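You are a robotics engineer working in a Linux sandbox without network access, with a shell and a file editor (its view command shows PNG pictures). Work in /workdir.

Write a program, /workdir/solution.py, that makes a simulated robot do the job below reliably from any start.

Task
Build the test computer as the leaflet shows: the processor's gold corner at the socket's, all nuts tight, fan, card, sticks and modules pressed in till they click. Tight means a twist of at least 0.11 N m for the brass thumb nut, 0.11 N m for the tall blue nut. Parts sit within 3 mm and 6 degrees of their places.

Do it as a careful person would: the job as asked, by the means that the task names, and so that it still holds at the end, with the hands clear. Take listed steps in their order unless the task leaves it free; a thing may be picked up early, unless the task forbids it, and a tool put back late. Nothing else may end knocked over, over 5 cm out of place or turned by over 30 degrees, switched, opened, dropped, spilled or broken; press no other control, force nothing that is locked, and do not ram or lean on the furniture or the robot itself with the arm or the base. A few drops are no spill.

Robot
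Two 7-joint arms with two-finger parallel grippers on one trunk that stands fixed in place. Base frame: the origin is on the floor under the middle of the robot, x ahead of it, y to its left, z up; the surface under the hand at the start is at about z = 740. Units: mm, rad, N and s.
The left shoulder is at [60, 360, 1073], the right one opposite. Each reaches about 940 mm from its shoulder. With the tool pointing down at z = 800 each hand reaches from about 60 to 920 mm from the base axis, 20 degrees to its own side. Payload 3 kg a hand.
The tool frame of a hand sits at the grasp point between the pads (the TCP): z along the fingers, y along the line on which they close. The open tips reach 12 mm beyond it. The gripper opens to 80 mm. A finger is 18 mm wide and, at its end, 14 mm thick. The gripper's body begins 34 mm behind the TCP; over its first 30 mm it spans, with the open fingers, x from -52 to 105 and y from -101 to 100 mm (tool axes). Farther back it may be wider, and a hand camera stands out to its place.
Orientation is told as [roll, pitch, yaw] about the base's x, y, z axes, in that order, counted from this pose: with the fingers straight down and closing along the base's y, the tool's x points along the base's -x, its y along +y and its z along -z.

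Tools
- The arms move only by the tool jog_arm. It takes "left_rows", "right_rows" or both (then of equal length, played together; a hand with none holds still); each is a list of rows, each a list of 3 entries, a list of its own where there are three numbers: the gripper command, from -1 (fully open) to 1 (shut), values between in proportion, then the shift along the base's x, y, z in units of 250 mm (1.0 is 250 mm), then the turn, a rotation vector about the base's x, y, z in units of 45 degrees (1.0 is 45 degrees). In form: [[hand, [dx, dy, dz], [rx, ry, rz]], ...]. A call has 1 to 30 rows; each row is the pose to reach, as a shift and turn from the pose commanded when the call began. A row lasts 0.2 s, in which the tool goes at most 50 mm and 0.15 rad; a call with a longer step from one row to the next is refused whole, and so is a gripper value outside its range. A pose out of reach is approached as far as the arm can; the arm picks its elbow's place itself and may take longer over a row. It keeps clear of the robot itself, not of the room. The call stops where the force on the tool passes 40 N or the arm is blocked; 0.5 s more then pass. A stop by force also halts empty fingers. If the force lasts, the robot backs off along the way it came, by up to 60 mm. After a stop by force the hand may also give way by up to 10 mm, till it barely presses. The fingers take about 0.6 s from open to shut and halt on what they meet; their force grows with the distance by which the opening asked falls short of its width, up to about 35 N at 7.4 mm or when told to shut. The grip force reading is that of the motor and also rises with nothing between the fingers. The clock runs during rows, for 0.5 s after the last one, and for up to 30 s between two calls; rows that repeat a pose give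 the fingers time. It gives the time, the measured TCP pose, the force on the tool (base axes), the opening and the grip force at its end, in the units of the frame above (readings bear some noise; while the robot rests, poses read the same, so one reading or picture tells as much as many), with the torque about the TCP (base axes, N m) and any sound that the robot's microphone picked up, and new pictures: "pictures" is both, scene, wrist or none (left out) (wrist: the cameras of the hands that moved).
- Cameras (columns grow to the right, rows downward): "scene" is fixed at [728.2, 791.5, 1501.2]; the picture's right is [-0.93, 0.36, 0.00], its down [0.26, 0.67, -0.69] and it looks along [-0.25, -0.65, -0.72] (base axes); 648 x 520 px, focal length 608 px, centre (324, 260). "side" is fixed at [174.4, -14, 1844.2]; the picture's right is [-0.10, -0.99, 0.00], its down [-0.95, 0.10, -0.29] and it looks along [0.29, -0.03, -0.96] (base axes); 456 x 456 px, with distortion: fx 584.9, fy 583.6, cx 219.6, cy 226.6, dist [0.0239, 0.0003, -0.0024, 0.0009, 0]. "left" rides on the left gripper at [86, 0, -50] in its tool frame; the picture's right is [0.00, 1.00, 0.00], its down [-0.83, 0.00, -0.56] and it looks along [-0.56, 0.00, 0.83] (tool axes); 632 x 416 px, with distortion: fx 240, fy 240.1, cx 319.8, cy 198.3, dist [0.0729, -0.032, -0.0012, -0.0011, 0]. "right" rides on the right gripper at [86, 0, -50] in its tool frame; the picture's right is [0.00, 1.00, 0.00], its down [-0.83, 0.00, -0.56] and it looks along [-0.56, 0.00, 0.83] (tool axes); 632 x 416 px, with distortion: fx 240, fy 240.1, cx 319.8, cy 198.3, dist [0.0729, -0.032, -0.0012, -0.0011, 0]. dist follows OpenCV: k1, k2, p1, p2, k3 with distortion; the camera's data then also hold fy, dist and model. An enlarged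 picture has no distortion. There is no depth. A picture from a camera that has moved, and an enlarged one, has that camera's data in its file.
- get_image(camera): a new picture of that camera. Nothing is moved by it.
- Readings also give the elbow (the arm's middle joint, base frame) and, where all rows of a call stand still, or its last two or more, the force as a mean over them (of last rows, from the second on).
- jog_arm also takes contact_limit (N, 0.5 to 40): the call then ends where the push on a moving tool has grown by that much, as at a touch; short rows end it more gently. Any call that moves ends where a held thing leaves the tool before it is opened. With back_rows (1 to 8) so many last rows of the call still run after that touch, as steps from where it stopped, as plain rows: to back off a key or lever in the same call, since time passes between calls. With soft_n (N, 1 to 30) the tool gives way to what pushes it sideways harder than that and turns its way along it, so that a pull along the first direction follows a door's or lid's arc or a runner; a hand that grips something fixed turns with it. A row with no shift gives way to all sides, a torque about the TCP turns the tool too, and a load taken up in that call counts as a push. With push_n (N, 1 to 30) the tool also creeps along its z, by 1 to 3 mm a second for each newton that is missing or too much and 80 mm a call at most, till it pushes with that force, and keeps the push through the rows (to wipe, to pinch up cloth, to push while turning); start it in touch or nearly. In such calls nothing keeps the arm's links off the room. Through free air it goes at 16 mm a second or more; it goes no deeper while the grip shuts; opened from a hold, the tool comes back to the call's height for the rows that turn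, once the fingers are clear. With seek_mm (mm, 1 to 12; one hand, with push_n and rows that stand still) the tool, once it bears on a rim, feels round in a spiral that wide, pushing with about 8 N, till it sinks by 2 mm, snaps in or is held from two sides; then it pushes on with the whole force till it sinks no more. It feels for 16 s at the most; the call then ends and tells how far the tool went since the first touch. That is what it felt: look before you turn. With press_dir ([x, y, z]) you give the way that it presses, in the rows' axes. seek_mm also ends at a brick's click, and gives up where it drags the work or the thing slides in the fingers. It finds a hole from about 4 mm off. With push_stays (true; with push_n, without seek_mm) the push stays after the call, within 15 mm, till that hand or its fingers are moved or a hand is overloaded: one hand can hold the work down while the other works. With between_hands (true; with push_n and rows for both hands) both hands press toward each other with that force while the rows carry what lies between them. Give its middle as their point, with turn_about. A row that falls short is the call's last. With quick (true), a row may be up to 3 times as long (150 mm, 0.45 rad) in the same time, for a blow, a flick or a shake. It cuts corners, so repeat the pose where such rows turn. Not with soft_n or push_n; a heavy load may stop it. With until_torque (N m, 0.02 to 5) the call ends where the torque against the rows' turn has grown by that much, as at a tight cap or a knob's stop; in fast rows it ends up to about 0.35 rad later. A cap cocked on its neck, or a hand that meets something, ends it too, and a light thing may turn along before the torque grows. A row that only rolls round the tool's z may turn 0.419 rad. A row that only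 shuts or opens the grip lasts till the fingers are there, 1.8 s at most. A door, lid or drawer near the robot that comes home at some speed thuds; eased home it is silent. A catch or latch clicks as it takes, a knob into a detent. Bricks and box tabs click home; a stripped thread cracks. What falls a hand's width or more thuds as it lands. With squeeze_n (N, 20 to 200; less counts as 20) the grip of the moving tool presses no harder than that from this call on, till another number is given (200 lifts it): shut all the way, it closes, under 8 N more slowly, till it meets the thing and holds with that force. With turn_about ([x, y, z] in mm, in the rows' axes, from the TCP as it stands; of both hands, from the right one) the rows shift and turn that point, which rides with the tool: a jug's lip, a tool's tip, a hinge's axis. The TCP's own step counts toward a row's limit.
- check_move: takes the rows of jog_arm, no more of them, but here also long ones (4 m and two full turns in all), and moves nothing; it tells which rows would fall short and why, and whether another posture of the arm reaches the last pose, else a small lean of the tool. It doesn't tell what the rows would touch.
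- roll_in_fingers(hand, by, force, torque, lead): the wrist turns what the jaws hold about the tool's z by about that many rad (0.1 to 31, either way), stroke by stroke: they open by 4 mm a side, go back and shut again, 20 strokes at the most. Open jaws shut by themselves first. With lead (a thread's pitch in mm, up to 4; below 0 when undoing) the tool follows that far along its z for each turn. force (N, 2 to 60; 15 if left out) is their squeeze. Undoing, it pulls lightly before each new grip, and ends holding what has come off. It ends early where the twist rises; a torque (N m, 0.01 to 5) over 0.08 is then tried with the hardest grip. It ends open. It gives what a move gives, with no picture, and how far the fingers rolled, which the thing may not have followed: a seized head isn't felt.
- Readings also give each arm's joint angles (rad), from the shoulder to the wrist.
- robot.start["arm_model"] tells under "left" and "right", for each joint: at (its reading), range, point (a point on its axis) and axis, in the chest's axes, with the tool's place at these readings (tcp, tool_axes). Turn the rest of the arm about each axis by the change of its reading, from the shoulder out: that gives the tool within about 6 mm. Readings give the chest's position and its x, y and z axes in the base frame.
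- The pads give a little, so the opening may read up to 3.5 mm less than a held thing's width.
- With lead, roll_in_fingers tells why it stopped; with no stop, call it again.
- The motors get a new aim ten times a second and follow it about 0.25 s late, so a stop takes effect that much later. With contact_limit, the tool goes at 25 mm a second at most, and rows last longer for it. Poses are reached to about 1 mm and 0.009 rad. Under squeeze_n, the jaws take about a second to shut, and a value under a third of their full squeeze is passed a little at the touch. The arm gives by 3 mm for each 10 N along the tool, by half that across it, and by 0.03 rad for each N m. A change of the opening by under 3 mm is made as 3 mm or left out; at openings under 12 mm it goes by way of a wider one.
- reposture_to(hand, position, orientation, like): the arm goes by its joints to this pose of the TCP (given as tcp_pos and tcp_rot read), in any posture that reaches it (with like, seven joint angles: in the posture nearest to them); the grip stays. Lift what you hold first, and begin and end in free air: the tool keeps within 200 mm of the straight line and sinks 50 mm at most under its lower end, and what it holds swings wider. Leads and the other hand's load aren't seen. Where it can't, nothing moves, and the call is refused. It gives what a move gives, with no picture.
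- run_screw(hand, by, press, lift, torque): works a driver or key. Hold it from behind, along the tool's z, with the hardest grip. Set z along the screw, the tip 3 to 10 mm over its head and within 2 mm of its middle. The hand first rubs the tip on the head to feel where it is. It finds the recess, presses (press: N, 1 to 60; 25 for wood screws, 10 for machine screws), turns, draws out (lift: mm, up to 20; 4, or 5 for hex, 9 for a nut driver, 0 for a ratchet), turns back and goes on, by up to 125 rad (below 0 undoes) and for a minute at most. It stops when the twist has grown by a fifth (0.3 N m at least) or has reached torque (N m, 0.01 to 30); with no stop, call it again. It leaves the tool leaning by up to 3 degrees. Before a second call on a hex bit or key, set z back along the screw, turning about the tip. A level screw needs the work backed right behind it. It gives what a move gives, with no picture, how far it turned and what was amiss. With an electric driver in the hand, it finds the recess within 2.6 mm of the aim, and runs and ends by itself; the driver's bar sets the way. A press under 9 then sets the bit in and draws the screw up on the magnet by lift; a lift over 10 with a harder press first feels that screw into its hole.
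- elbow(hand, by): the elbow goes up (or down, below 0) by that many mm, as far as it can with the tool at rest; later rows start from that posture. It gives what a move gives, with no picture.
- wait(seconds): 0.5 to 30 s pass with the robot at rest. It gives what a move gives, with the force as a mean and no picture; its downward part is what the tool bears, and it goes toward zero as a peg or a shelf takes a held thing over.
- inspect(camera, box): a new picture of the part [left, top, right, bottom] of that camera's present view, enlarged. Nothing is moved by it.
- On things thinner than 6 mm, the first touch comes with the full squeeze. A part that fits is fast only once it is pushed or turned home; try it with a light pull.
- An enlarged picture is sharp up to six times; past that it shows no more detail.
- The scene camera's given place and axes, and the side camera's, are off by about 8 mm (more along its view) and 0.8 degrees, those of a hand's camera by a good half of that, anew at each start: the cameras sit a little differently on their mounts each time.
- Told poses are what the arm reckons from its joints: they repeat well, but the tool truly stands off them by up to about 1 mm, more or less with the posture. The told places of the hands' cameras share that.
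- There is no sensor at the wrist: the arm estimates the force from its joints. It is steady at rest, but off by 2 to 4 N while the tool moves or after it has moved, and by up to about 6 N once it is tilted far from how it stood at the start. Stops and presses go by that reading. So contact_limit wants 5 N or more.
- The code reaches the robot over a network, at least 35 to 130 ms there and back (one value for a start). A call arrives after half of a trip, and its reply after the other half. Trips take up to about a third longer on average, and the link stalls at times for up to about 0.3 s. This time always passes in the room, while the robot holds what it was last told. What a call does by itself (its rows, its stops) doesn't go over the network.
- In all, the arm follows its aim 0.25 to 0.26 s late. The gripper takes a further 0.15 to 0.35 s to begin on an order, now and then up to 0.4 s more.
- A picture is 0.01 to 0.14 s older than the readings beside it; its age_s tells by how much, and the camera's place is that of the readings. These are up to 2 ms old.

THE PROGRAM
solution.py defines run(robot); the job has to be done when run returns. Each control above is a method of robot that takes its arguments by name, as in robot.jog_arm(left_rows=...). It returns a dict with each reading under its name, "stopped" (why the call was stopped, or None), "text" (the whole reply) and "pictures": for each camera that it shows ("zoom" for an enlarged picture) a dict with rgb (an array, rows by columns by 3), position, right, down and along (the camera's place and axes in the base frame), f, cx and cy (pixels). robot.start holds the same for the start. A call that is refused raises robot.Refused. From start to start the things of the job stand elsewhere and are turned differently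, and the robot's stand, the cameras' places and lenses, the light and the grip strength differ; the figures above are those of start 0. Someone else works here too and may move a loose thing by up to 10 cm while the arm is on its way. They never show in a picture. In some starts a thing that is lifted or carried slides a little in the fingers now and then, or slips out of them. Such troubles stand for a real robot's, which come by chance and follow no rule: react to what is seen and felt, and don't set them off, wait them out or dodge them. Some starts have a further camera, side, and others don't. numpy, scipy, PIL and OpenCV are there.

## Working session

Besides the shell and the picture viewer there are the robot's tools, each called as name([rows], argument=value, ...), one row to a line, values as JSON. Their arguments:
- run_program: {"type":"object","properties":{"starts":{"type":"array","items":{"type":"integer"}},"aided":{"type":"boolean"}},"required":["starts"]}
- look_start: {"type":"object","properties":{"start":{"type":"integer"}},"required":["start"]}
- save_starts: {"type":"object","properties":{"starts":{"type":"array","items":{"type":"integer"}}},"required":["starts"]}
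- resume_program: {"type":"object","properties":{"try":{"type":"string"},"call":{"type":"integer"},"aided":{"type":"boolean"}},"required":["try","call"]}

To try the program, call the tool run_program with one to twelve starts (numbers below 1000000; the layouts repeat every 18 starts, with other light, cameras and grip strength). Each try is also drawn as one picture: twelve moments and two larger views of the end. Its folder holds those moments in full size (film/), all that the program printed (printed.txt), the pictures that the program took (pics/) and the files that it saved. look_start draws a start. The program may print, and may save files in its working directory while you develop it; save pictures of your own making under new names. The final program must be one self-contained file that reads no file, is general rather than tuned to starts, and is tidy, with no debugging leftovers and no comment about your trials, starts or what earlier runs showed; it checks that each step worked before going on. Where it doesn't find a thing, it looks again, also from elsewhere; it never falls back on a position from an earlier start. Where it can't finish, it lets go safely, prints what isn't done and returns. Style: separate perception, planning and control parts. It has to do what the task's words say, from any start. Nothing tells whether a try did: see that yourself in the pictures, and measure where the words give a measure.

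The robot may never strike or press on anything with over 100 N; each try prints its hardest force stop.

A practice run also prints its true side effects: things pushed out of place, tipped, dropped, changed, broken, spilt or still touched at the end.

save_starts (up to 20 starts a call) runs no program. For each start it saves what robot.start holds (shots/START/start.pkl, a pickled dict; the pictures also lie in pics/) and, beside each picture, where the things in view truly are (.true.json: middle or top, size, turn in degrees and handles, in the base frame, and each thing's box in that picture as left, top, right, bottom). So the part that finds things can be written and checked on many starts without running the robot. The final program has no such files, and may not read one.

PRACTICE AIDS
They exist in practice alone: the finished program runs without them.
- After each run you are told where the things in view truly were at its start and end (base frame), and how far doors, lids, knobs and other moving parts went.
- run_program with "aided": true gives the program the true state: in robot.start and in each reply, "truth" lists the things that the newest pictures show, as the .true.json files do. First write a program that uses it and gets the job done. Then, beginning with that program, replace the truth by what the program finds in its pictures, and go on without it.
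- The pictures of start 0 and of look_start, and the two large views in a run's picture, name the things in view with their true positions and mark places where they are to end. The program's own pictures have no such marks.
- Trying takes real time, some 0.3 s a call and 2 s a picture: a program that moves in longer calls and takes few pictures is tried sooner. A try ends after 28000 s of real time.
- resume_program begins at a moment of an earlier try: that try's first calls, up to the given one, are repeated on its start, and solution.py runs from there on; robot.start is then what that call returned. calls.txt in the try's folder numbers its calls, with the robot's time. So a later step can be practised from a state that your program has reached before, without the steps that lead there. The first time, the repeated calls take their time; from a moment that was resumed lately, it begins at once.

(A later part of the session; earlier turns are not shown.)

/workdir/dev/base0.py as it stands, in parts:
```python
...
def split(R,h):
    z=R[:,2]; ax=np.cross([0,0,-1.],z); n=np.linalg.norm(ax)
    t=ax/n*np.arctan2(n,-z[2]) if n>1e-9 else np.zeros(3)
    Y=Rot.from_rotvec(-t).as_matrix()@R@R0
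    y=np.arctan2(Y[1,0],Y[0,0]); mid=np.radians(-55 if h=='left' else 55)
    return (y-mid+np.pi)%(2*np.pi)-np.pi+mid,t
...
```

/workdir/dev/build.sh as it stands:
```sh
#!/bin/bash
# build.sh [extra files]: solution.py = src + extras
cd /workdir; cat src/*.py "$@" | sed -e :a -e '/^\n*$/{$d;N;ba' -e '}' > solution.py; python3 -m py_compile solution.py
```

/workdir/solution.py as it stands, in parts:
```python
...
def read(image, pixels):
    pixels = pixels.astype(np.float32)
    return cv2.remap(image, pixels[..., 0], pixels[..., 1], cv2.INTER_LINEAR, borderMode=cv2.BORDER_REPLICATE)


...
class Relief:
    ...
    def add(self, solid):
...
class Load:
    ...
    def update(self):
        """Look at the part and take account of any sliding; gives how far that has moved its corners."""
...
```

```bash
cd /workdir; for f in runs/02[89]_start*/log.txt; do grep -B1 "\] slid" $f | paste - - - | sed "s/--//; s/^/$(echo $f | cut -c6-17) /" ; done | cut -c1-130 | head -70
```

```text
028_start144 [136] sight v61 mainboard 0.89 [ 0.6 -0. 0.6 0.4 -4.2 0.9]	[136] slid 8.5	
028_start144 [158] sight v67 spacer 0.95 [ 1.4 -0.3 -0.3 -0.1 0.1 0.2]	[158] slid 1.5	
028_start144 [184] sight v74 mainboard 0.8 [ 0.1 -0.7 0.2 0.6 -0.4 -0.1]	[184] slid 2.3	
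028_start144 [360] sight v114 brass nut 0.8 [ 1.8 -0.3 0.6 -0.1 1.1 0.3]	[360] slid 1.4	
028_start144 [701] sight v205 purple module 0.85 [ 0.1 -0.2 -1.8 0.4 6.8 0.3]	[701] slid 6.5	
028_start145 [116] sight v53 mainboard 0.86 [ 0.4 0.3 -0.2 0.5 -0.6 -0. ]	[116] slid 1.9	
028_start145 [185] sight v73 mainboard 0.8 [ 0.7 -0.3 0.1 1. -4. 2.8]	[185] slid 11.8	
028_start145 [188] sight v74 mainboard 0.83 [-0.1 0.3 -0.1 -0.1 -0.4 0.4]	[188] slid 1.6	
028_start145 [664] sight v174 memory stick 0.85 [ 1.8 -0. -0.1 0.2 -1.1 0.4]	[664] slid 2.7	
028_start145 [696] sight v183 memory stick 0.91 [ 0.6 0.2 0.5 0.2 -1.8 0.4]	[696] slid 4.2	
028_start146 [161] sight v68 mainboard 0.86 [ 0. 0. -0.2 -0.8 1.3 0.4]	[161] slid 4.0	
028_start146 [239] sight v85 brass nut 0.81 [-0.1 0.1 3. -0. -0.2 -0.1]	[239] slid 3.0	
028_start146 [733] sight v205 yellow module 0.55 [ 0.5 0.1 1.4 0.1 4.2 -0.1]	[733] slid 3.7	
028_start147 [338] sight v102 brass nut 0.77 [ 0.9 -0.1 0.3 -0.1 0.6 -0.1]	[338] slid 0.8	
028_start147 [682] sight v181 memory stick 0.84 [-0.6 -0.4 1.3 0.1 -3.9 0.3]	[682] slid 9.8	
028_start147 [685] sight v182 memory stick 0.78 [-1.3 -0.1 2.3 0.4 5.6 -0. ]	[685] slid 9.5	
028_start147 [783] sight v210 yellow module 0.71 [-5.8 -0.2 5. 0.1 -2.8 0.2]	[783] slid 8.3	
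028_start147 [787] sight v211 yellow module 0.65 [ 5.6 0. -5.5 -0.1 2.9 -0.1]	[787] slid 8.5	
028_start148 [160] sight v67 mainboard 0.81 [ 0. -0.7 -0.4 -0.8 1.9 1.5]	[160] slid 6.4	
028_start148 [672] sight v195 purple module 0.86 [ 1.2 0.4 -0.6 0.2 3.5 0.2]	[672] slid 4.2	
028_start148 [675] sight v196 purple module 0.89 [-1.4 -1.1 0.2 0.6 1.4 -0.7]	[675] slid 1.4	
028_start149 [174] sight v73 mainboard 0.79 [-0. -0.4 0.2 -1. 2.6 2.1]	[174] slid 9.0	
028_start149 [747] sight v212 yellow module 0.68 [-6.4 0.1 3.4 -0. -0.2 -0.1]	[747] slid 7.3	
028_start149 [760] sight v214 yellow module 0.55 [-0.3 0. 4.5 0.1 1.3 0. ]	[760] slid 7.3	
028_start150 [162] sight v68 mainboard 0.81 [ 0.2 -0. -0.1 0.2 -0.1 -0.3]	[162] slid 1.2	
028_start150 [242] sight v84 brass nut 0.82 [ 1.5 0.1 1.3 -0. 1.2 0. ]	[242] slid 1.3	
028_start150 [493] sight v144 blue nut 0.64 [ 0.4 -0.4 -0. 0.5 -3.4 -0.5]	[493] slid 0.6	
028_start150 [561] sight v160 fan 0.68 [ 0.1 0.1 3.4 -0.1 -0.7 0. ]	[561] slid 3.8	
028_start150 [723] sight v206 yellow module 0.72 [-5.4 -0. 4.3 -0.1 -2.9 -0.2]	[723] slid 7.7	
028_start150 [736] sight v208 yellow module 0.57 [-2. -0.1 3.1 -0.2 7.9 0. ]	[736] slid 6.8	
028_start151 [136] sight v59 mainboard 0.84 [-0.3 0. 0.8 -1. 1.7 0.7]	[136] slid 5.9	
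028_start151 [181] sight v72 mainboard 0.85 [-0.1 -0.1 -0.7 -0.7 1. 0.3]	[181] slid 3.1	
028_start152 [140] sight v63 mainboard 0.77 [ 0. 0.1 -0.1 0.7 -1.4 0.4]	[140] slid 3.9	
028_start152 [185] sight v76 mainboard 0.8 [ 0.2 -0.4 0.1 0.7 -1. -0.2]	[185] slid 3.4	
028_start152 [714] sight v205 red module 0.56 [-2. -0.6 1.7 0.2 -2.2 -0.1]	[714] slid 3.9	
028_start152 [787] sight v225 yellow module 0.74 [-6.5 -0.3 4.9 -0. -2.5 -0.1]	[787] slid 8.7	
028_start152 [791] sight v226 yellow module 0.68 [ 6.1 0.5 -4.8 -0.1 2.7 -0.1]	[791] slid 8.4	
028_start154 [162] sight v69 mainboard 0.81 [ 0. -0.2 0.5 0.3 -1.7 1. ]	[162] slid 5.0	
028_start154 [165] sight v70 mainboard 0.83 [ 0.2 -0. -0.3 0.5 0.4 -0.4]	[165] slid 2.0	
028_start154 [184] sight v74 brass nut 0.81 [ 0.8 0.2 -0.3 0.1 0.2 0.2]	[184] slid 1.0	
028_start154 [675] sight v180 memory stick 0.7 [-2.8 -0. 1.8 0.7 -2.3 0.4]	[675] slid 4.8	
028_start154 [798] sight v219 red module 0.77 [-1. -0.4 1. 0.4 1.5 -0.1]	[798] slid 1.6	
028_start159 [94] sight v47 spacer 0.7 [-1.3 -0.1 -0.2 0.3 11.2 -0.2]	[94] slid 4.0	
028_start159 [118] sight v54 mainboard 0.85 [ 0. 0.1 0. -0.5 0.4 0. ]	[118] slid 1.9	
028_start159 [184] sight v74 mainboard 0.86 [-0.2 0.2 0.2 -0.4 0.4 0. ]	[184] slid 1.7	
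028_start159 [806] sight v212 yellow module 0.69 [-5.9 -0.1 4.4 0.1 -2.9 0.1]	[806] slid 8.0	
028_start159 [810] sight v213 yellow module 0.75 [ 5.9 0.1 -4.7 -0. 2.9 0.1]	[810] slid 8.3	
028_start161 [78] sight v44 spacer 0.88 [-0.5 -1. 0.3 0.1 -0.1 -0. ]	[78] slid 0.6	
028_start161 [139] sight v62 spacer 0.95 [ 1.1 0.5 -0.3 -0. 0.5 -0. ]	[139] slid 1.1	
028_start161 [183] sight v74 mainboard 0.81 [-0.1 0.2 0. 0.5 -0.4 -0.3]	[183] slid 1.9	
028_start161 [770] sight v209 red module 0.75 [-0.6 -0.3 1.9 -0. -5. -0.1]	[770] slid 4.5	
028_start161 [773] sight v210 red module 0.52 [-4.9 -0.1 0.5 0.1 8.2 -0.1]	[773] slid 5.5	
028_start161 [836] sight v234 red module 0.62 [-3.9 0. 2.1 -0.7 4.1 0.2]	[836] slid 6.4	
028_start161 [861] sight v241 purple module 0.85 [ 3.6 -0.1 -1.6 0.1 1.9 0.3]	[861] slid 5.4	
028_start161 [910] sight v255 yellow module 0.67 [-5.1 -0. 3.6 -0.1 -2.4 -0.1]	[910] slid 6.9	
029_start165 [166] sight v71 spacer 0.93 [ 0.2 -0.4 0.9 -0. -0. -0.3]	[166] slid 0.9	
029_start165 [192] sight v78 mainboard 0.8 [-0.1 -0.1 0.2 0.6 -0.5 -0. ]	[192] slid 2.5	
029_start165 [346] sight v114 brass nut 0.78 [-0.1 0.1 -1.1 0. 0.1 0.2]	[346] slid 1.1	
029_start165 [769] sight v225 yellow module 0.54 [ 0.2 -0.3 -0.5 -0.7 -0.5 -0. ]	[769] slid 0.6	
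029_start170 [141] sight v60 mainboard 0.84 [-0.2 0.1 0. 0.4 -0.4 -0.3]	[141] slid 1.5	
029_start170 [187] sight v74 mainboard 0.82 [-0.3 -0.1 -0.3 0.1 -0.7 0.4]	[187] slid 2.1	
029_start171 [124] sight v57 mainboard 0.88 [-0.2 -0.2 0. -1.2 1. 0.2]	[124] slid 4.5	
029_start171 [159] sight v65 mainboard 0.86 [-0.3 -0.3 0.2 -1. 3.1 1.5]	[159] slid 8.3	
029_start171 [226] sight v86 mainboard 0.83 [ 0.1 -0.4 -0.3 -1.2 1.5 0.2]	[226] slid 4.9	
029_start171 [247] sight v91 brass nut 0.82 [-0. 0.5 0.8 -0.2 0.1 -0. ]	[247] slid 0.9	
029_start171 [832] sight v230 yellow module 0.47 [-2.2 -0.6 0.7 0.2 1.7 0.3]	[832] slid 1.3	
029_start173 [558] sight v169 memory stick 0.85 [ 0.3 0. 0.4 0.1 -2.6 -0.1]	[558] slid 4.7	
029_start173 [593] sight v179 memory stick 0.86 [ 1. 0.2 0.7 0. -0.2 -0.1]	[593] slid 1.0	
029_start173 [656] sight v197 red module 0.83 [-0.2 -0.5 0.6 0.2 0.9 0.2]	[656] slid 0.7	
029_start174 [121] sight v56 mainboard 0.86 [ 0.2 0.2 0.3 1.2 -1.1 0.2]	[121] slid 4.5	
```

```bash
cd /workdir; sed -n 268,300p src/44_plan.py; cat dev/eA.py; for d in runs/030_* runs/027_*; do echo "$d: $(tail -2 $d/printed.txt | tr '\n' ' ' | cut -c1-150)"; done; grep -h "resolve \(proc\|fan\|heat\)" runs/030_*/log.txt runs/027_*/log.txt | awk '{print}' | grep -v "tilt 0 true \[(\[[0-9., -]*\], 0.0)\]" | cut -c1-150 | head -40
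```

```text
                    found[key] = cost + stance.cost, hold, stance
        return list(found.values())

    def meeting(self, side, giving, taking):
        """The best pose in the air for a part that passes from the hand on this side to the other."""
        ways = np.array([giving.tool[:3, 2], taking.tool[:3, 2]])
        left, up = self.arms[side].sign * unit(ways[1] - ways[0]), -unit(ways.sum(0))
        level = np.eye(4)
        level[:3, :3] = np.cross(left, up), left, up
        options = []
        for x, yaw, roll in itertools.product((460, 560), (0, -25, 25), (0, -12, 12)):
            part = shift(x, 0, TABLE + 240) @ turn(z=yaw) @ turn(x=roll) @ level @ shift(*-giving.kind.middle)
            costs = [self.tool_cost(each, part @ hold.tool, hold.fingers)
                     for each in self.arms for hold in [giving if each == side else taking]]
            options.append(Handover(sum(costs) + (abs(yaw) + abs(roll)) / 20, taking, part))
        return cheapest(options, None)

    def passing(self, thing, start, goal, place):
        """A transfer in which one hand takes a part as it lies and the other one brings it to its goal."""
        pairs = itertools.product(self.takings(thing.kind, start), self.takings(thing.kind, goal))
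        best = NO_TRANSFER
        for (cost, giving, pick), (more, taking, put) in sorted(pairs, key=lambda pair: pair[0][0] + pair[1][0]):
            across = -0.85 < giving.tool[:3, 2] @ taking.tool[:3, 2] < 0.5
            if cost + more + 6 < best.cost and pick.side != put.side and across and giving.clears(taking):
                handover = self.meeting(pick.side, giving, taking)
                best = cheapest([best, Transfer(cost + more + handover.cost, thing, giving, pick, put, place, handover)], best)
        return best

    def conveyance(self, thing, start, goal, place=None, limit=np.inf):
        """The best transfer by one hand; a keyed part that has fallen over is rather stood up with both."""
        passing = self.passing(thing, start, goal, place) if thing.kind in KEYED and start[2, 2] < 0.9 else NO_TRANSFER
        return passing if passing.cost < limit else self.transfer(thing, start, goal, place, limit)

# experiment: drop things; cfg "drop": kinds, "skip": step indices
for _i in sorted(_CFG.get('skip',[]),reverse=True): del STEPS[_i]
_DROP=list(_CFG.get('drop',[])); _seat=Handling.seat
def _dropping(self,load,place,planned):
    n=next((n for n in _DROP if load.thing.kind.name.startswith(n)),None)
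    if n and (load.thing.kind.count==1 or len(self.scene.loose(load.thing.kind))==1+int(load.hand.position[0]*10)%2):
        _DROP.remove(n); h=load.hand; rg=np.random.default_rng(int(abs(h.position).sum()*1000))
        pts=np.vstack([body_skin()[::3],finger_skin(OPEN,40.0,0.0)[::3],carry(load.pose,load.thing.kind.skin)])
        stops=self.planner.setting(load.thing).passage(h.side,h.joints,h.aim,shift(z=place.entry+32)@planned@inverse(load.pose),pts,True).stops
        poses=[p for a,b in zip(stops,stops[1:]) for p in h.arm.way(a,b,40)]
        k=min(len(poses),int(rg.choice([0,0,1,2,3,4,4,5,5,7,7,8,10])))
        if k: h.jog(poses[:k])
        h.go(shift(*rg.normal(0,2,2))@h.aim)
        dbg('DROP',n,k,len(poses),h.position); h.set_fingers(min(80,load.hold.pinch.width+8)); h.go(shift(z=40)@h.aim); h.set_fingers(0); load.check()
    return _seat(self,load,place,planned)
Handling.seat=_dropping
_take=Job.take_step
def _going_on(self,places):
    try: _take(self,places)
    except Trouble as e:
        dbg('GAVEUP',e); self.scene.leads.clear()
        if places[0].kind in(SPACER,BOARD): raise
Job.take_step=_going_on
MOST_TROUBLES=6; MOST_MOVES=22
runs/030_start180: Trouble: the yellow module slipped out of the fingers. Not done: purple module 
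runs/030_start181: Trouble: the yellow module slipped out of the fingers. Not done: fan, purple module 
runs/030_start182: Trouble: the yellow module slipped out of the fingers. The computer is built. 
runs/030_start185: Trouble: no yellow module is to be seen. Not done: processor, purple module, yellow module 
runs/030_start186: Trouble: the yellow module does not go in. Not done: memory stick, memory stick 
runs/030_start190: Trouble: the yellow module slipped out of the fingers. The computer is built. 
runs/027_start109: Trouble: the yellow module has slid too far to be handed over. The computer is built. 
runs/027_start110: Trouble: the yellow module slipped out of the fingers. Not done: memory stick, network card, red module 
runs/027_start111: Trouble: the yellow module has slid too far to be handed over. Not done: network card 
runs/027_start112: Trouble: the yellow module slipped out of the fingers. Not done: processor, network card 
runs/027_start123: Trouble: no yellow module is to be seen. Not done: processor, memory stick, network card, purple module, yellow module 
runs/027_start143: Trouble: the yellow module has slid too far to be handed over. Not done: purple module 
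[239] resolve processor True ASKEW [604.8 -27.8 793.7] tilt 20 true [([605.0, -28.0, 794.0], 20)]
[268] resolve processor True flat [469.4 185. 742.3] tilt 0 true [([470.0, 185.0, 743.0], 0)]
[293] resolve processor True flat [469.2 184.7 742.3] tilt 0 true [([470.0, 184.0, 743.0], 0)]
[319] resolve processor True flat [468.8 183.2 742.3] tilt 0 true [([469.0, 183.0, 743.0], 0)]
[347] resolve processor True flat [472.6 179.3 742.3] tilt 0 true [([473.0, 179.0, 743.0], 0)]
[397] resolve heat sink True flat [ 472.2 -277.7 754.6] tilt 0 true [([472.0, -278.0, 755.0], 0)]
[465] resolve fan False ASKEW [615.7 -90.2 748.3] tilt 69 true []
[476] resolve fan True ASKEW [600.5 -93.7 772.1] tilt 54 true [([600.0, -94.0, 773.0], 54)]
[506] resolve fan True flat [ 470.8 -159.2 747.4] tilt 0 true [([471.0, -159.0, 747.0], 0)]
[285] resolve processor True ASKEW [624.4 -38.3 789.4] tilt 1 true [([625.0, -21.0, 798.0], 0), ([624.0, -39.0, 791.0], 0)]
[317] resolve processor True ASKEW [626.6 -36.2 789.8] tilt 0 true [([626.0, -19.0, 798.0], 0), ([626.0, -37.0, 791.0], 0)]
[365] resolve heat sink True flat [ 552. -484.2 754.6] tilt 0 true [([552.0, -484.0, 755.0], 0)]
[414] resolve fan True ASKEW [ 586.7 -174.3 754.4] tilt 163 true [([587.0, -174.0, 755.0], 163)]
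[433] resolve fan True flat [ 590. -171.5 752.4] tilt 0 true [([590.0, -172.0, 752.0], 180)]
[514] resolve fan False flat [ 624.7 -161.3 747.4] tilt 0 true []
[523] resolve fan False flat [ 566.2 -244.1 752.4] tilt 0 true []
[533] resolve fan False flat [656.1 184.9 751.4] tilt 0 true []
[559] resolve fan False flat [608.7 284.5 751.4] tilt 0 true []
[568] resolve fan False flat [652.5 198.5 763.4] tilt 0 true []
[578] resolve fan False ASKEW [ 546.1 -113.4 779.4] tilt 89 true [([549.0, -115.0, 775.0], 0)]
[605] resolve fan False ASKEW [ 626.2 -378. 750.2] tilt 103 true [([623.0, -370.0, 764.0], 0)]
[616] resolve fan False ASKEW [627.2 59.6 775.9] tilt 18 true []
[626] resolve fan False flat [617.3 231.5 751.4] tilt 0 true []
[220] resolve processor True ASKEW [647. -70. 791.7] tilt 15 true [([647.0, -70.0, 792.0], 16)]
[247] resolve processor True ASKEW [631.6 -53.5 792.6] tilt 6 true [([631.0, -54.0, 793.0], 6)]
[294] resolve heat sink True flat [ 472. -273. 754.6] tilt 0 true [([472.0, -273.0, 755.0], 0)]
[343] resolve fan True flat [ 574.6 -292.3 752.4] tilt 0 true [([575.0, -293.0, 752.0], 0)]
[280] resolve processor True ASKEW [647.2 -95.3 755.3] tilt 130 true [([651.0, -89.0, 743.0], 180)]
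[309] resolve processor True ASKEW [671.3 -91.7 746.7] tilt 169 true [([672.0, -92.0, 743.0], 180)]
[339] resolve processor True ASKEW [642.9 -98. 743.3] tilt 179 true [([643.0, -98.0, 743.0], 180)]
[367] resolve processor True ASKEW [653.9 -98. 743.3] tilt 179 true [([654.0, -99.0, 743.0], 180)]
[396] resolve processor True ASKEW [632.6 -95.4 742.9] tilt 180 true []
[425] resolve processor True ASKEW [663.2 -97.5 742.9] tilt 179 true [([663.0, -98.0, 743.0], 180)]
[451] resolve processor True ASKEW [698.9 -99.8 743.4] tilt 179 true [([699.0, -100.0, 743.0], 180)]
[480] resolve processor True ASKEW [665.2 -95.5 743.9] tilt 179 true [([665.0, -96.0, 743.0], 180)]
[509] resolve processor True ASKEW [633.7 -95.9 743. ] tilt 179 true [([634.0, -96.0, 743.0], 180)]
[538] resolve processor True ASKEW [666. -96.5 743. ] tilt 179 true []
[565] resolve processor True ASKEW [697.2 -95.6 743.7] tilt 179 true [([697.0, -96.0, 743.0], 180)]
[594] resolve heat sink True flat [ 531.7 -189.4 754.6] tilt 0 true [([532.0, -189.0, 755.0], 0)]
[648] resolve fan True flat [ 622.8 -230.2 752.4] tilt 0 true [([623.0, -230.0, 752.0], 0)]
```

```bash
cd /workdir; grep -n "askew" runs/030_start181/log.txt | grep fan | head -3; grep "askew" runs/030_start185/log.txt | grep "proc" | head -3; grep "askew" runs/027_start112/log.txt runs/027_start123/log.txt | grep proc | cut -c1-140| head -8;  grep -h "resolve proc" runs/027_start112/log.txt runs/027_start123/log.txt | cut -c1-120 | head; echo; grep -n "DROP\|GAVEUP" runs/030_start185/log.txt runs/027_start123/log.txt | cut -c1-120; cat dev/s1.py
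```

```text
341:[414] askew v139 fan 0.84 [ 586.7 -172.2 761.5 117.4 118.4 -17. ]
357:[433] askew v145 fan 0.83 [ 589.9 -171.4 759.8 179.7 -0.7 0.9]
424:[514] askew v170 fan 0.08 [ 638. -195.5 753.1 -27.9 -45.4 -83.6]
[280] askew v101 processor 0.42 [ 647.1 -97.1 756.8 -104.8 86.5 38.3]
[309] askew v110 processor 0.51 [671.1 -92.1 748.9 -3.1 173.6 14.5]
[339] askew v119 processor 0.71 [ 642.9 -97.9 745.6 135.1 -117.4 0.5]
runs/027_start112/log.txt:[206] askew v76 processor 0.79 [ 631.5 -114.6 748.8 167.2 24.5 -3.8]
runs/027_start112/log.txt:[230] askew v82 processor 0.82 [ 674.8 -113.8 748.9 166.2 23.3 -1.3]
runs/027_start112/log.txt:[256] askew v88 processor 0.79 [ 630.3 -113.6 748.8 167.1 23.5 -1.7]
runs/027_start112/log.txt:[281] askew v94 processor 0.81 [ 587.4 -120.8 750. 177.5 24.6 0.7]
runs/027_start112/log.txt:[306] askew v101 processor 0.82 [ 565.5 -158.9 747.7 176.2 24.3 11.6]
runs/027_start112/log.txt:[330] askew v107 processor 0.81 [ 561.3 -127.3 746. 177.3 29. 1.8]
runs/027_start112/log.txt:[354] askew v113 processor 0.8 [ 555.3 -112.1 745.2 176.9 27.3 -0.1]
runs/027_start112/log.txt:[382] askew v119 processor 0.82 [548. -98.6 745.4 177.8 27. -1.1]
[206] resolve processor True ASKEW [ 631.4 -115.1 746.6] tilt 169 true [([631.0, -115.0, 747.0], 169)]
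[230] resolve processor True ASKEW [ 674.9 -114.3 746.7] tilt 168 true [([675.0, -114.0, 746.0], 169)]
[256] resolve processor True ASKEW [ 630.3 -114. 746.6] tilt 169 true [([630.0, -114.0, 746.0], 169)]
[281] resolve processor True ASKEW [ 587.4 -120.8 747.7] tilt 179 true [([587.0, -120.0, 748.0], 180)]
[306] resolve processor True ASKEW [ 565.8 -158.9 745.4] tilt 172 true [([566.0, -159.0, 745.0], 173)]
[330] resolve processor True ASKEW [ 561.3 -127.3 743.7] tilt 179 true [([561.0, -127.0, 743.0], 178)]
[354] resolve processor True ASKEW [ 555.3 -112.1 742.9] tilt 179 true [([556.0, -112.0, 743.0], 180)]
[382] resolve processor True ASKEW [548. -98.6 743.1] tilt 179 true [([548.0, -98.0, 743.0], 180)]
[411] resolve processor True ASKEW [538.8 -87.6 742.5] tilt 179 true []
[438] resolve processor True ASKEW [526.1 -80.5 742.8] tilt 179 true []

runs/030_start185/log.txt:214:[252] DROP proc 5 10 [644.1 -88.5 845.8]
runs/030_start185/log.txt:417:[565] GAVEUP the processor does not get to its place
runs/030_start185/log.txt:429:[576] DROP heat 5 15 [ 537.5 -192.8 856.1]
runs/030_start185/log.txt:479:[630] DROP fan 4 16 [ 622.3 -230.3 857.8]
runs/030_start185/log.txt:579:[742] DROP net 2 13 [ 727. -154.6 872.1]
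runs/030_start185/log.txt:667:[836] DROP red 7 17 [ 651.2 -226.6 879. ]
runs/030_start185/log.txt:810:[999] DROP purple 4 13 [ 664.7 -203.1 884. ]
runs/030_start185/log.txt:871:[1102] GAVEUP the purple module does not get to its place
runs/030_start185/log.txt:917:[1149] DROP yellow 5 15 [508.5 174.4 986.1]
runs/030_start185/log.txt:977:[1260] GAVEUP the yellow module does not get to its place
runs/027_start123/log.txt:181:[207] DROP proc 70
runs/027_start123/log.txt:329:[463] GAVEUP the processor does not get to its place
runs/027_start123/log.txt:344:[477] DROP heat 12
runs/027_start123/log.txt:417:[559] DROP fan 25
runs/027_start123/log.txt:493:[641] DROP mem 45
runs/027_start123/log.txt:664:[826] GAVEUP the memory stick does not get to its place
runs/027_start123/log.txt:677:[838] DROP net 12
runs/027_start123/log.txt:825:[1082] GAVEUP the network card does not get to its place
runs/027_start123/log.txt:837:[1093] DROP red 25
runs/027_start123/log.txt:953:[1217] DROP purple 25
runs/027_start123/log.txt:1133:[1410] GAVEUP the purple module does not get to its place
runs/027_start123/log.txt:1180:[1458] DROP yellow 12
runs/027_start123/log.txt:1275:[1621] GAVEUP the yellow module does not get to its place
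exec(open('/workdir/dev/lib.py').read())
items=[a.split(':') for a in sys.argv[2:]]
ims=[];lab=[]
for r,n in items:
    v=getview(r,int(n)); ims.append(cv2.resize(show(v),None,fx=0.66,fy=0.66,interpolation=cv2.INTER_AREA)); lab.append(f'{r[-3:]} v{n}')
sheet(ims,int(sys.argv[1]),labels=lab)
```

```bash
cd /workdir; dev/build.sh; cat > dev/lint.py <<'E'
import ast,re,builtins,symtable
src=open('/workdir/solution.py').read(); tree=ast.parse(src)
for i,l in enumerate(src.split('\n'),1):
    if len(l)>120: print('LONG',i,len(l),l.strip()[:60])
    if l!=l.rstrip(): print('TRAIL',i)
loads=set()
for n in ast.walk(tree):
    if isinstance(n,ast.Name) and isinstance(n.ctx,ast.Load): loads.add(n.id)
    if isinstance(n,ast.Attribute) and isinstance(n.ctx,ast.Load): loads.add(n.attr)
for n in ast.walk(tree):
    if isinstance(n,(ast.FunctionDef,ast.ClassDef)) and n.name not in loads and not n.name.startswith('__'): print('UNUSED def',n.name,n.lineno)
    if isinstance(n,ast.Name) and isinstance(n.ctx,ast.Store) and n.id not in loads and n.id!='_': print('UNUSED name',n.id,n.lineno)
    if isinstance(n,ast.Attribute) and isinstance(n.ctx,ast.Store) and n.attr not in loads: print('UNUSED attr',n.attr,n.lineno)
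    if isinstance(n,ast.FunctionDef):
        own={m.id for m in ast.walk(n) if isinstance(m,ast.Name) and isinstance(m.ctx,ast.Load)}
        for a in n.args.args:
            if a.arg not in own and a.arg!='self': print('UNUSED arg',n.name,a.arg)
        for m in ast.walk(n):
            if isinstance(m,ast.Name) and isinstance(m.ctx,ast.Store) and m.id not in own and m.id!='_': print('UNUSED local',n.name,m.id)
top=symtable.symtable(src,'s','exec'); G={s.get_name() for s in top.get_symbols() if s.is_assigned() or s.is_imported() or s.is_namespace()}
def walk(t):
    for s in t.get_symbols():
        if s.is_global() and s.is_referenced() and s.get_name() not in G and not hasattr(builtins,s.get_name()): print('UNDEFINED',s.get_name(),'in',t.get_name())
    for c in t.get_children(): walk(c)
walk(top)
# call signatures
defs={}
for c in ast.walk(tree):
    if isinstance(c,ast.ClassDef):
        for f in c.body:
            if isinstance(f,ast.FunctionDef): f.method=True; defs.setdefault(c.name if f.name=='__init__' else '.'+f.name,[]).append(f)
for f in tree.body:
    if isinstance(f,ast.FunctionDef): f.method=False; defs.setdefault(f.name,[]).append(f)
used={}
for n in ast.walk(tree):
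    if isinstance(n,ast.Call):
        k=n.func.id if isinstance(n.func,ast.Name) else '.'+n.func.attr if isinstance(n.func,ast.Attribute) else None
        if k in defs:
            star=any(isinstance(a,ast.Starred) for a in n.args) or any(w.arg is None for w in n.keywords)
            def ok(f):
                names=[a.arg for a in f.args.args][f.method:]; need=names[:len(names)-len(f.args.defaults)]
                given=set(names[:len(n.args)])|{w.arg for w in n.keywords}
                used.setdefault(f,set()).update(names if star else given)
                return star or ((len(n.args)<=len(names) or f.args.vararg) and set(need)<=given and (f.args.kwarg or given<=set(names)|{a.arg for a in f.args.kwonlyargs}))
            if not any([ok(f) for f in defs[k]]): print('SIGNATURE',k,n.lineno)
for f,g in used.items():
    for a in [a.arg for a in f.args.args][f.method:]:
        if a not in g: print('NEVER GIVEN',f.name,a,f.lineno)
E
python3 dev/lint.py
```

```text
LONG 491 124 BOARD_REST = moved([block(0, 0, 121, 150, (-16, -12)), *[blo
LONG 970 122 eye, pixels, along = carry(inverse(pose), view.eye), np.c_[c
LONG 971 121 rays = [carry(inverse(pose) @ view.camera, np.c_[(spots - vi
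LONG 975 124 shares = np.where(shares < 1, shares, np.min([body.entries(e
LONG 1109 123 rest = min(kind.rests, key=lambda rest: abs(rest[2, 2] - pos
LONG 1284 121 joints = np.array([-self.sign * np.radians(bearing), 0.3, 0,
LONG 1378 128 return float(np.clip(self.under(points, margin) - points[:, 
LONG 1507 121 for deeper, half, pitch in itertools.product((6, 3, 0) * (pi
LONG 1693 127 best = cheapest([best, Transfer(cost + more + handover.cost,
LONG 1905 126 relay = setting.detour(thing, goal, lambda spot: (length(spo
LONG 1971 121 self.clicks += any('heard' in line and ('snap' in line or 'c
UNUSED def run 2871
UNUSED arg edges_from eye
UNUSED local insert attempt
UNUSED name attempt 2553
SIGNATURE .update 1970
NEVER GIVEN imprint most 963
```

```bash
cd /workdir; sed -n 1,94p src/10_geom.py; cat src/32_camera.py src/40_arm.py src/42_clear.py
```

```text
# ---------------------------------------------------------------------------
# Geometry
# ---------------------------------------------------------------------------

UP = np.array([0.0, 0.0, 1.0])
STAR = np.vstack([np.eye(3), -np.eye(3)])
DOWNWARD = np.diag([-1.0, 1.0, -1.0, 1.0])


def shift(x=0.0, y=0.0, z=0.0):
    pose = np.eye(4)
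    pose[:3, 3] = x, y, z
    return pose


def turn(x=0.0, y=0.0, z=0.0):
    """The pose of a rotation vector."""
    pose = np.eye(4)
    pose[:3, :3] = Rotation.from_rotvec([x, y, z], degrees=True).as_matrix()
    return pose


def inverse(pose):
    return np.linalg.inv(pose)


def carry(pose, points):
    return np.asarray(points, float) @ pose[:3, :3].T + pose[:3, 3]


def placed(pose, position):
    """The same orientation at another position."""
    moved = pose.copy()
    moved[:3, 3] = position
    return moved


def at_height(pose, height):
    return placed(pose, (*pose[:2, 3], height))


def turn_between(start, end):
    """The rotation vector, in the outer axes, that takes one orientation to the other."""
    return Rotation.from_matrix(end[:3, :3] @ start[:3, :3].T).as_rotvec(degrees=True)


def leading(entries):
    return entries[0]


def length(vector):
    return float(np.linalg.norm(vector))


def unit(vectors):
    vectors = np.asarray(vectors, float)
    return vectors / np.maximum(np.linalg.norm(vectors, axis=-1, keepdims=True), 1e-9)


def wrap(angle, period=360.0):
    return (angle + period / 2) % period - period / 2


def heading(vector):
    return float(np.degrees(np.arctan2(vector[1], vector[0])))


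def angle_between(first, second):
    return float(np.degrees(np.arccos(np.clip(unit(first) @ unit(second), -1, 1))))


def aligning(start, end):
    """The least rotation that takes one direction to the other."""
    return turn(*unit(np.cross(start, end)) * angle_between(start, end))


class Solid:
    """A convex prism. Without height it is a mark on a surface.

    tint names its colour; show tells which edges a camera may rely on:
    'all', 'outline', 'top' or 'none'.
    """

    def __init__(self, outline, low, high, tint=None, show='all', at=None):
        outline = np.array(outline, float)
        at = np.eye(4) if at is None else at
        ahead = np.roll(outline, -1, 0)
        if np.sum(outline[:, 0] * ahead[:, 1] - outline[:, 1] * ahead[:, 0]) < 0:
            outline = outline[::-1]
        count = len(outline)
        along = unit(np.roll(outline, -1, 0) - outline)
        normals = np.vstack([np.c_[along[:, 1], -along[:, 0], np.zeros(count)], UP, -UP])
        top = carry(at, np.c_[outline, np.full(count, high)])
        bottom = carry(at, np.c_[outline, np.full(count, low)])
def fit_camera(sights):
    """The camera's pose on the hand and its white balance, from views of the grey fingers."""
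    pose, _ = fit_shape(sights, np.eye(4), (10, 7, 10, 0, 0, 0), rounds=2)
    pose, score = fit_shape(sights, pose, (1.5, 1.5, 1.5, 1, 1, 1))
    pose, score = fit_shape(sights, pose, (1, 1, 1, 1, 1, 1), rounds=2)
    greys = []
    for view, seams in sights:
        spots = [seam.middle + (0, 2.4 * np.sign(seam.middle[1]), 0) for seam in seams[2:4]]
        pixels = view.project(carry(pose, spots))
        greys += list(read(cv2.blur(view.rgb, (7, 7)), pixels[None])[0][view.inside(pixels, 5)])
    grey = np.mean(greys, 0) if greys else np.ones(3)
    return inverse(pose) @ CAMERA_MOUNT, grey.mean() / grey, score


# ---------------------------------------------------------------------------
# Planning: the arm's joints and the tool's way
# ---------------------------------------------------------------------------

WRIST = 207.0


class Arm:
    """One arm's kinematics, from the model that the robot gives."""

    def __init__(self, start, side):
        model = start['arm_model'][side]
        chest = np.array(start['chest position'], float)
        self.sign = 1 if side == 'left' else -1
        self.rest = np.array(model['at'], float)
        self.limits = np.array(model['range'], float)
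        self.points = np.array(model['point'], float) + chest
        self.axes = unit(model['axis'])
        self.tool = shift(*(model['tcp'] + chest))
        self.tool[:3, :3] = Rotation.from_matrix(np.array(model['tool_axes']).T).as_matrix()
        self.strains = {}

    def forward(self, joints):
        """The tool's pose, and each joint's point and axis."""
        turns = Rotation.from_rotvec(self.axes * (joints - self.rest)[:, None]).as_matrix()
        rotation, offset = np.eye(3), np.zeros(3)
        points, axes = np.empty((7, 3)), np.empty((7, 3))
        for k in range(7):
            points[k], axes[k] = rotation @ self.points[k] + offset, rotation @ self.axes[k]
            rotation = rotation @ turns[k]
            offset = points[k] - rotation @ self.points[k]
        pose = shift(*offset)
        pose[:3, :3] = rotation
        return pose @ self.tool, points, axes

    def spare(self, joints):
        return np.minimum(joints - self.limits[:, 0], self.limits[:, 1] - joints)

    def reach(self, joints, target, rounds=3, upright=0.0):
        """The nearest joints that put the tool at the target, kept off their limits.

        upright draws the elbow upward, or else into line with a wrist that is nearly straight.
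        """
        joints = np.array(joints, float)
        for _ in range(rounds):
            pose, points, axes = self.forward(joints)
            error = np.r_[(target[:3, 3] - pose[:3, 3]) / 400, np.radians(turn_between(pose, target))]
            rates = np.hstack([np.cross(axes, pose[:3, 3] - points) / 400, axes]).T
            wish, free = np.zeros(7), np.ones(7)
            wish[[2, 4]] = -upright * joints[[2, 4]] * (1, 2.5 * ramp(joints[5], 0.9, 0.4))
            for _ in range(2):
                used = rates * free
                step = wish * free + used.T @ np.linalg.solve(used @ used.T + 1e-4 * np.eye(6), error - used @ wish)
                stuck = self.spare(joints + step) < np.minimum(0.15, self.spare(joints))
                if not stuck.any():
                    break
                free[stuck] = 0
            joints += step / max(1.0, np.abs(step).max() / 0.4)
        return joints

    def wrist(self, pose):
        """The way from the shoulder to the wrist."""
        return pose[:3, 3] - WRIST * pose[:3, 2] - self.points[0]

    def twist(self, pose):
        """About how far a pose turns the last joint from the middle of its range."""
        return wrap(heading(pose[:3, 1]) - 90 - heading(self.wrist(pose)) + 45 * self.sign)

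    def yaw_and_lean(self, pose):
        """An orientation as a yaw within the wrist's range, then a lean as a rotation vector."""
        lean = aligning(-UP, pose[:3, 2])
        yaw = heading((inverse(lean) @ pose @ DOWNWARD)[:3, 0])
        middle = heading(self.wrist(pose)) - 45 * self.sign
        return middle + wrap(yaw - middle), turn_between(np.eye(4), lean)

    def levelled(self, pose):
        """The pose without its lean, and turned no further than the wrist has to spare."""
        twist = self.twist(pose)
        return tool_pose(pose[:3, 3], self.yaw_and_lean(pose)[0] - twist + np.clip(twist, -70, 70))

    def may_reach(self, pose):
        return length(self.wrist(pose)) < 800 and self.sign * pose[1, 3] > -260 and abs(self.twist(pose)) < 152

    def posture(self, pose):
        """The joints for a pose, come to from the tool pointing down with the elbow up."""
        yaw, lean = self.yaw_and_lean(pose)
        wrist = self.wrist(pose)
        bearing = heading(wrist)
        joints = np.array([-self.sign * np.radians(bearing), 0.3, 0, 1.8, 0, 1.0, self.sign * np.radians(yaw - bearing)])
        for share in np.linspace(0, 1, 2 + int(length(lean) / 15))[length(lean) < 1:]:
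            stage = shift(*self.points[0] + wrist) @ turn(*share * lean) @ turn(z=yaw) @ DOWNWARD @ shift(z=WRIST)
            joints = self.reach(joints, stage, rounds=4, upright=0.3)
        return self.reach(joints, pose, rounds=4)

    def strain(self, pose):
        """How awkward a pose is for the arm, from 0 up and infinite out of reach; and the elbow's y."""
        key = tuple(np.round(np.r_[pose[:3, 3] / 8, pose[:3, 1] * 20, pose[:3, 2] * 20]))
        if key not in self.strains:
            joints = self.posture(pose)
            tool, points, _ = self.forward(joints)
            spare = self.spare(joints).min()
            reached = length(tool[:3, 3] - pose[:3, 3]) < 1 and spare > 0.16 and joints[3] > 0.75
            cost = (12 * max(0.0, 0.45 - spare) + 8 * max(0.0, 1.2 - joints[3]) + 2 * abs(joints[2])
                    + 4 * max(0.0, 0.5 - abs(joints[5])) * (1 + abs(joints[4])))
            self.strains[key] = cost if reached else np.inf, points[3, 1]
        return self.strains[key]

    def follow(self, joints, stops):
        """The joints all along a move through some stops, as the arm's own control would take them."""
        track = [np.array(joints, float)]
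        for start, end in zip(stops, stops[1:]):
            for pose in self.way(start, end, 25, 6):
                track.append(self.reach(track[-1], pose, rounds=2))
        return np.array(track)

    def way(self, start, end, step=40.0, twist=7.0):
        """Poses from start to end, in a straight line and turning the way that the wrist can."""
        (yaw, lean), (last_yaw, last_lean) = self.yaw_and_lean(start), self.yaw_and_lean(end)
        travel = end[:3, 3] - start[:3, 3]
        swing = np.hypot(last_yaw - yaw, length(last_lean - lean))
        count = max(1, int(np.ceil(max(length(travel) / step, swing / twist))))
        return [shift(*(start[:3, 3] + share * travel)) @ turn(*(lean + share * (last_lean - lean)))
                @ turn(z=yaw + share * (last_yaw - yaw)) @ DOWNWARD for share in np.arange(1, count + 1) / count]


# ---------------------------------------------------------------------------
# Planning: room for the hand
# ---------------------------------------------------------------------------

# Sideways margins in mm, and what it costs to make do with each.
CROWDING = {11: 0.0, 7: 0.7, 4: 2.0, 2: 6.0, 1: 14.0}


@functools.cache
def body_skin():
    points = np.vstack([solid.skin(2.0 if solid.corners[:, 2].max() > -45 else 5.0) for solid in HAND_BODY])
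    return points[(points[:, 2] > -46) | (np.arange(len(points)) % 4 == 0)]


@functools.cache
def finger_skin(*widths):
    return np.vstack([solid.skin(2.0) for width in widths for solid in finger_solids(width)])


class Relief:
    """The height of whatever stands on the bench, as a map with cells of 1 mm, and the corner of its walls."""

    def __init__(self, corner, solids, heights=np.full((740, 1400), TABLE, np.float32)):
        self.from_corner, self.origin = inverse(corner), corner[:2, 3] - (705, 40)
        self.heights = heights.copy()
        for solid in solids:
            self.add(solid)
        self.grown = [self.heights]

    def add(self, solid):
        low = np.clip(np.floor(solid.corners.min(0)[:2] - self.origin), 0, self.heights.shape).astype(int)
        high = np.clip(np.ceil(solid.corners.max(0)[:2] - self.origin) + 1, 0, self.heights.shape).astype(int)
        x, y = np.arange(low[0], high[0])[:, None] + self.origin[0], np.arange(low[1], high[1]) + self.origin[1]
        top, bottom = np.inf, -np.inf
        for normal, level in zip(solid.normals, solid.levels):
            plane = (level - normal[0] * x - normal[1] * y) / (normal[2] or 1e-9)
            top, bottom = (np.minimum(top, plane), bottom) if normal[2] >= 0 else (top, np.maximum(bottom, plane))
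        part = self.heights[low[0]:high[0], low[1]:high[1]]
        part[:] = np.where(top >= bottom, np.maximum(part, top), part)

    def cells(self, points):
        cells = np.clip(np.round(points[..., :2] - self.origin).astype(int), 0, np.array(self.heights.shape) - 1)
        return cells[..., 0], cells[..., 1]

    def under(self, points, margin):
        """The heights at these points, if all that stands there were wider by the margin."""
        while len(self.grown) <= margin:
            shape = cv2.MORPH_RECT if len(self.grown) % 5 in (1, 3) else cv2.MORPH_CROSS
            self.grown.append(cv2.dilate(self.grown[-1], cv2.getStructuringElement(shape, (3, 3))))
        return self.grown[margin][self.cells(points)]

    def headroom(self, points, margin):
        """How far the points could sink."""
        return float((points[:, 2] - self.under(points, margin)).min())

    def hemming(self, points, margin):
        """How deep the points lie, on average, below what is within the margin of them."""
        return float(np.clip(self.under(points, margin) - points[:, 2], 0, 15).mean()) + max(0, margin - self.wall_room(points))

    def wall_room(self, points):
        local = carry(self.from_corner, points)
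        return min(-local[:, 0].max(), local[:, 1].min())

    def sinking(self, tool, fingers, margin=1):
        """How far the hand could sink from a pose and still keep this margin."""
        room = self.headroom(carry(tool, fingers), margin) - 0.5
        if room < -20:
            return room
        body = carry(tool, body_skin())
        if self.wall_room(body) < 5 + margin:
            return -np.inf
        return min(room, self.headroom(body, margin + 1) - 0.4 * margin - 0.8)

    def crowding(self, tool, fingers):
        """What the lack of room about the hand costs; infinite where the hand would touch."""
        if self.sinking(tool, fingers) < 0:
            return np.inf
        return next(cost for margin, cost in CROWDING.items() if self.sinking(tool, fingers, margin) >= 0)
```

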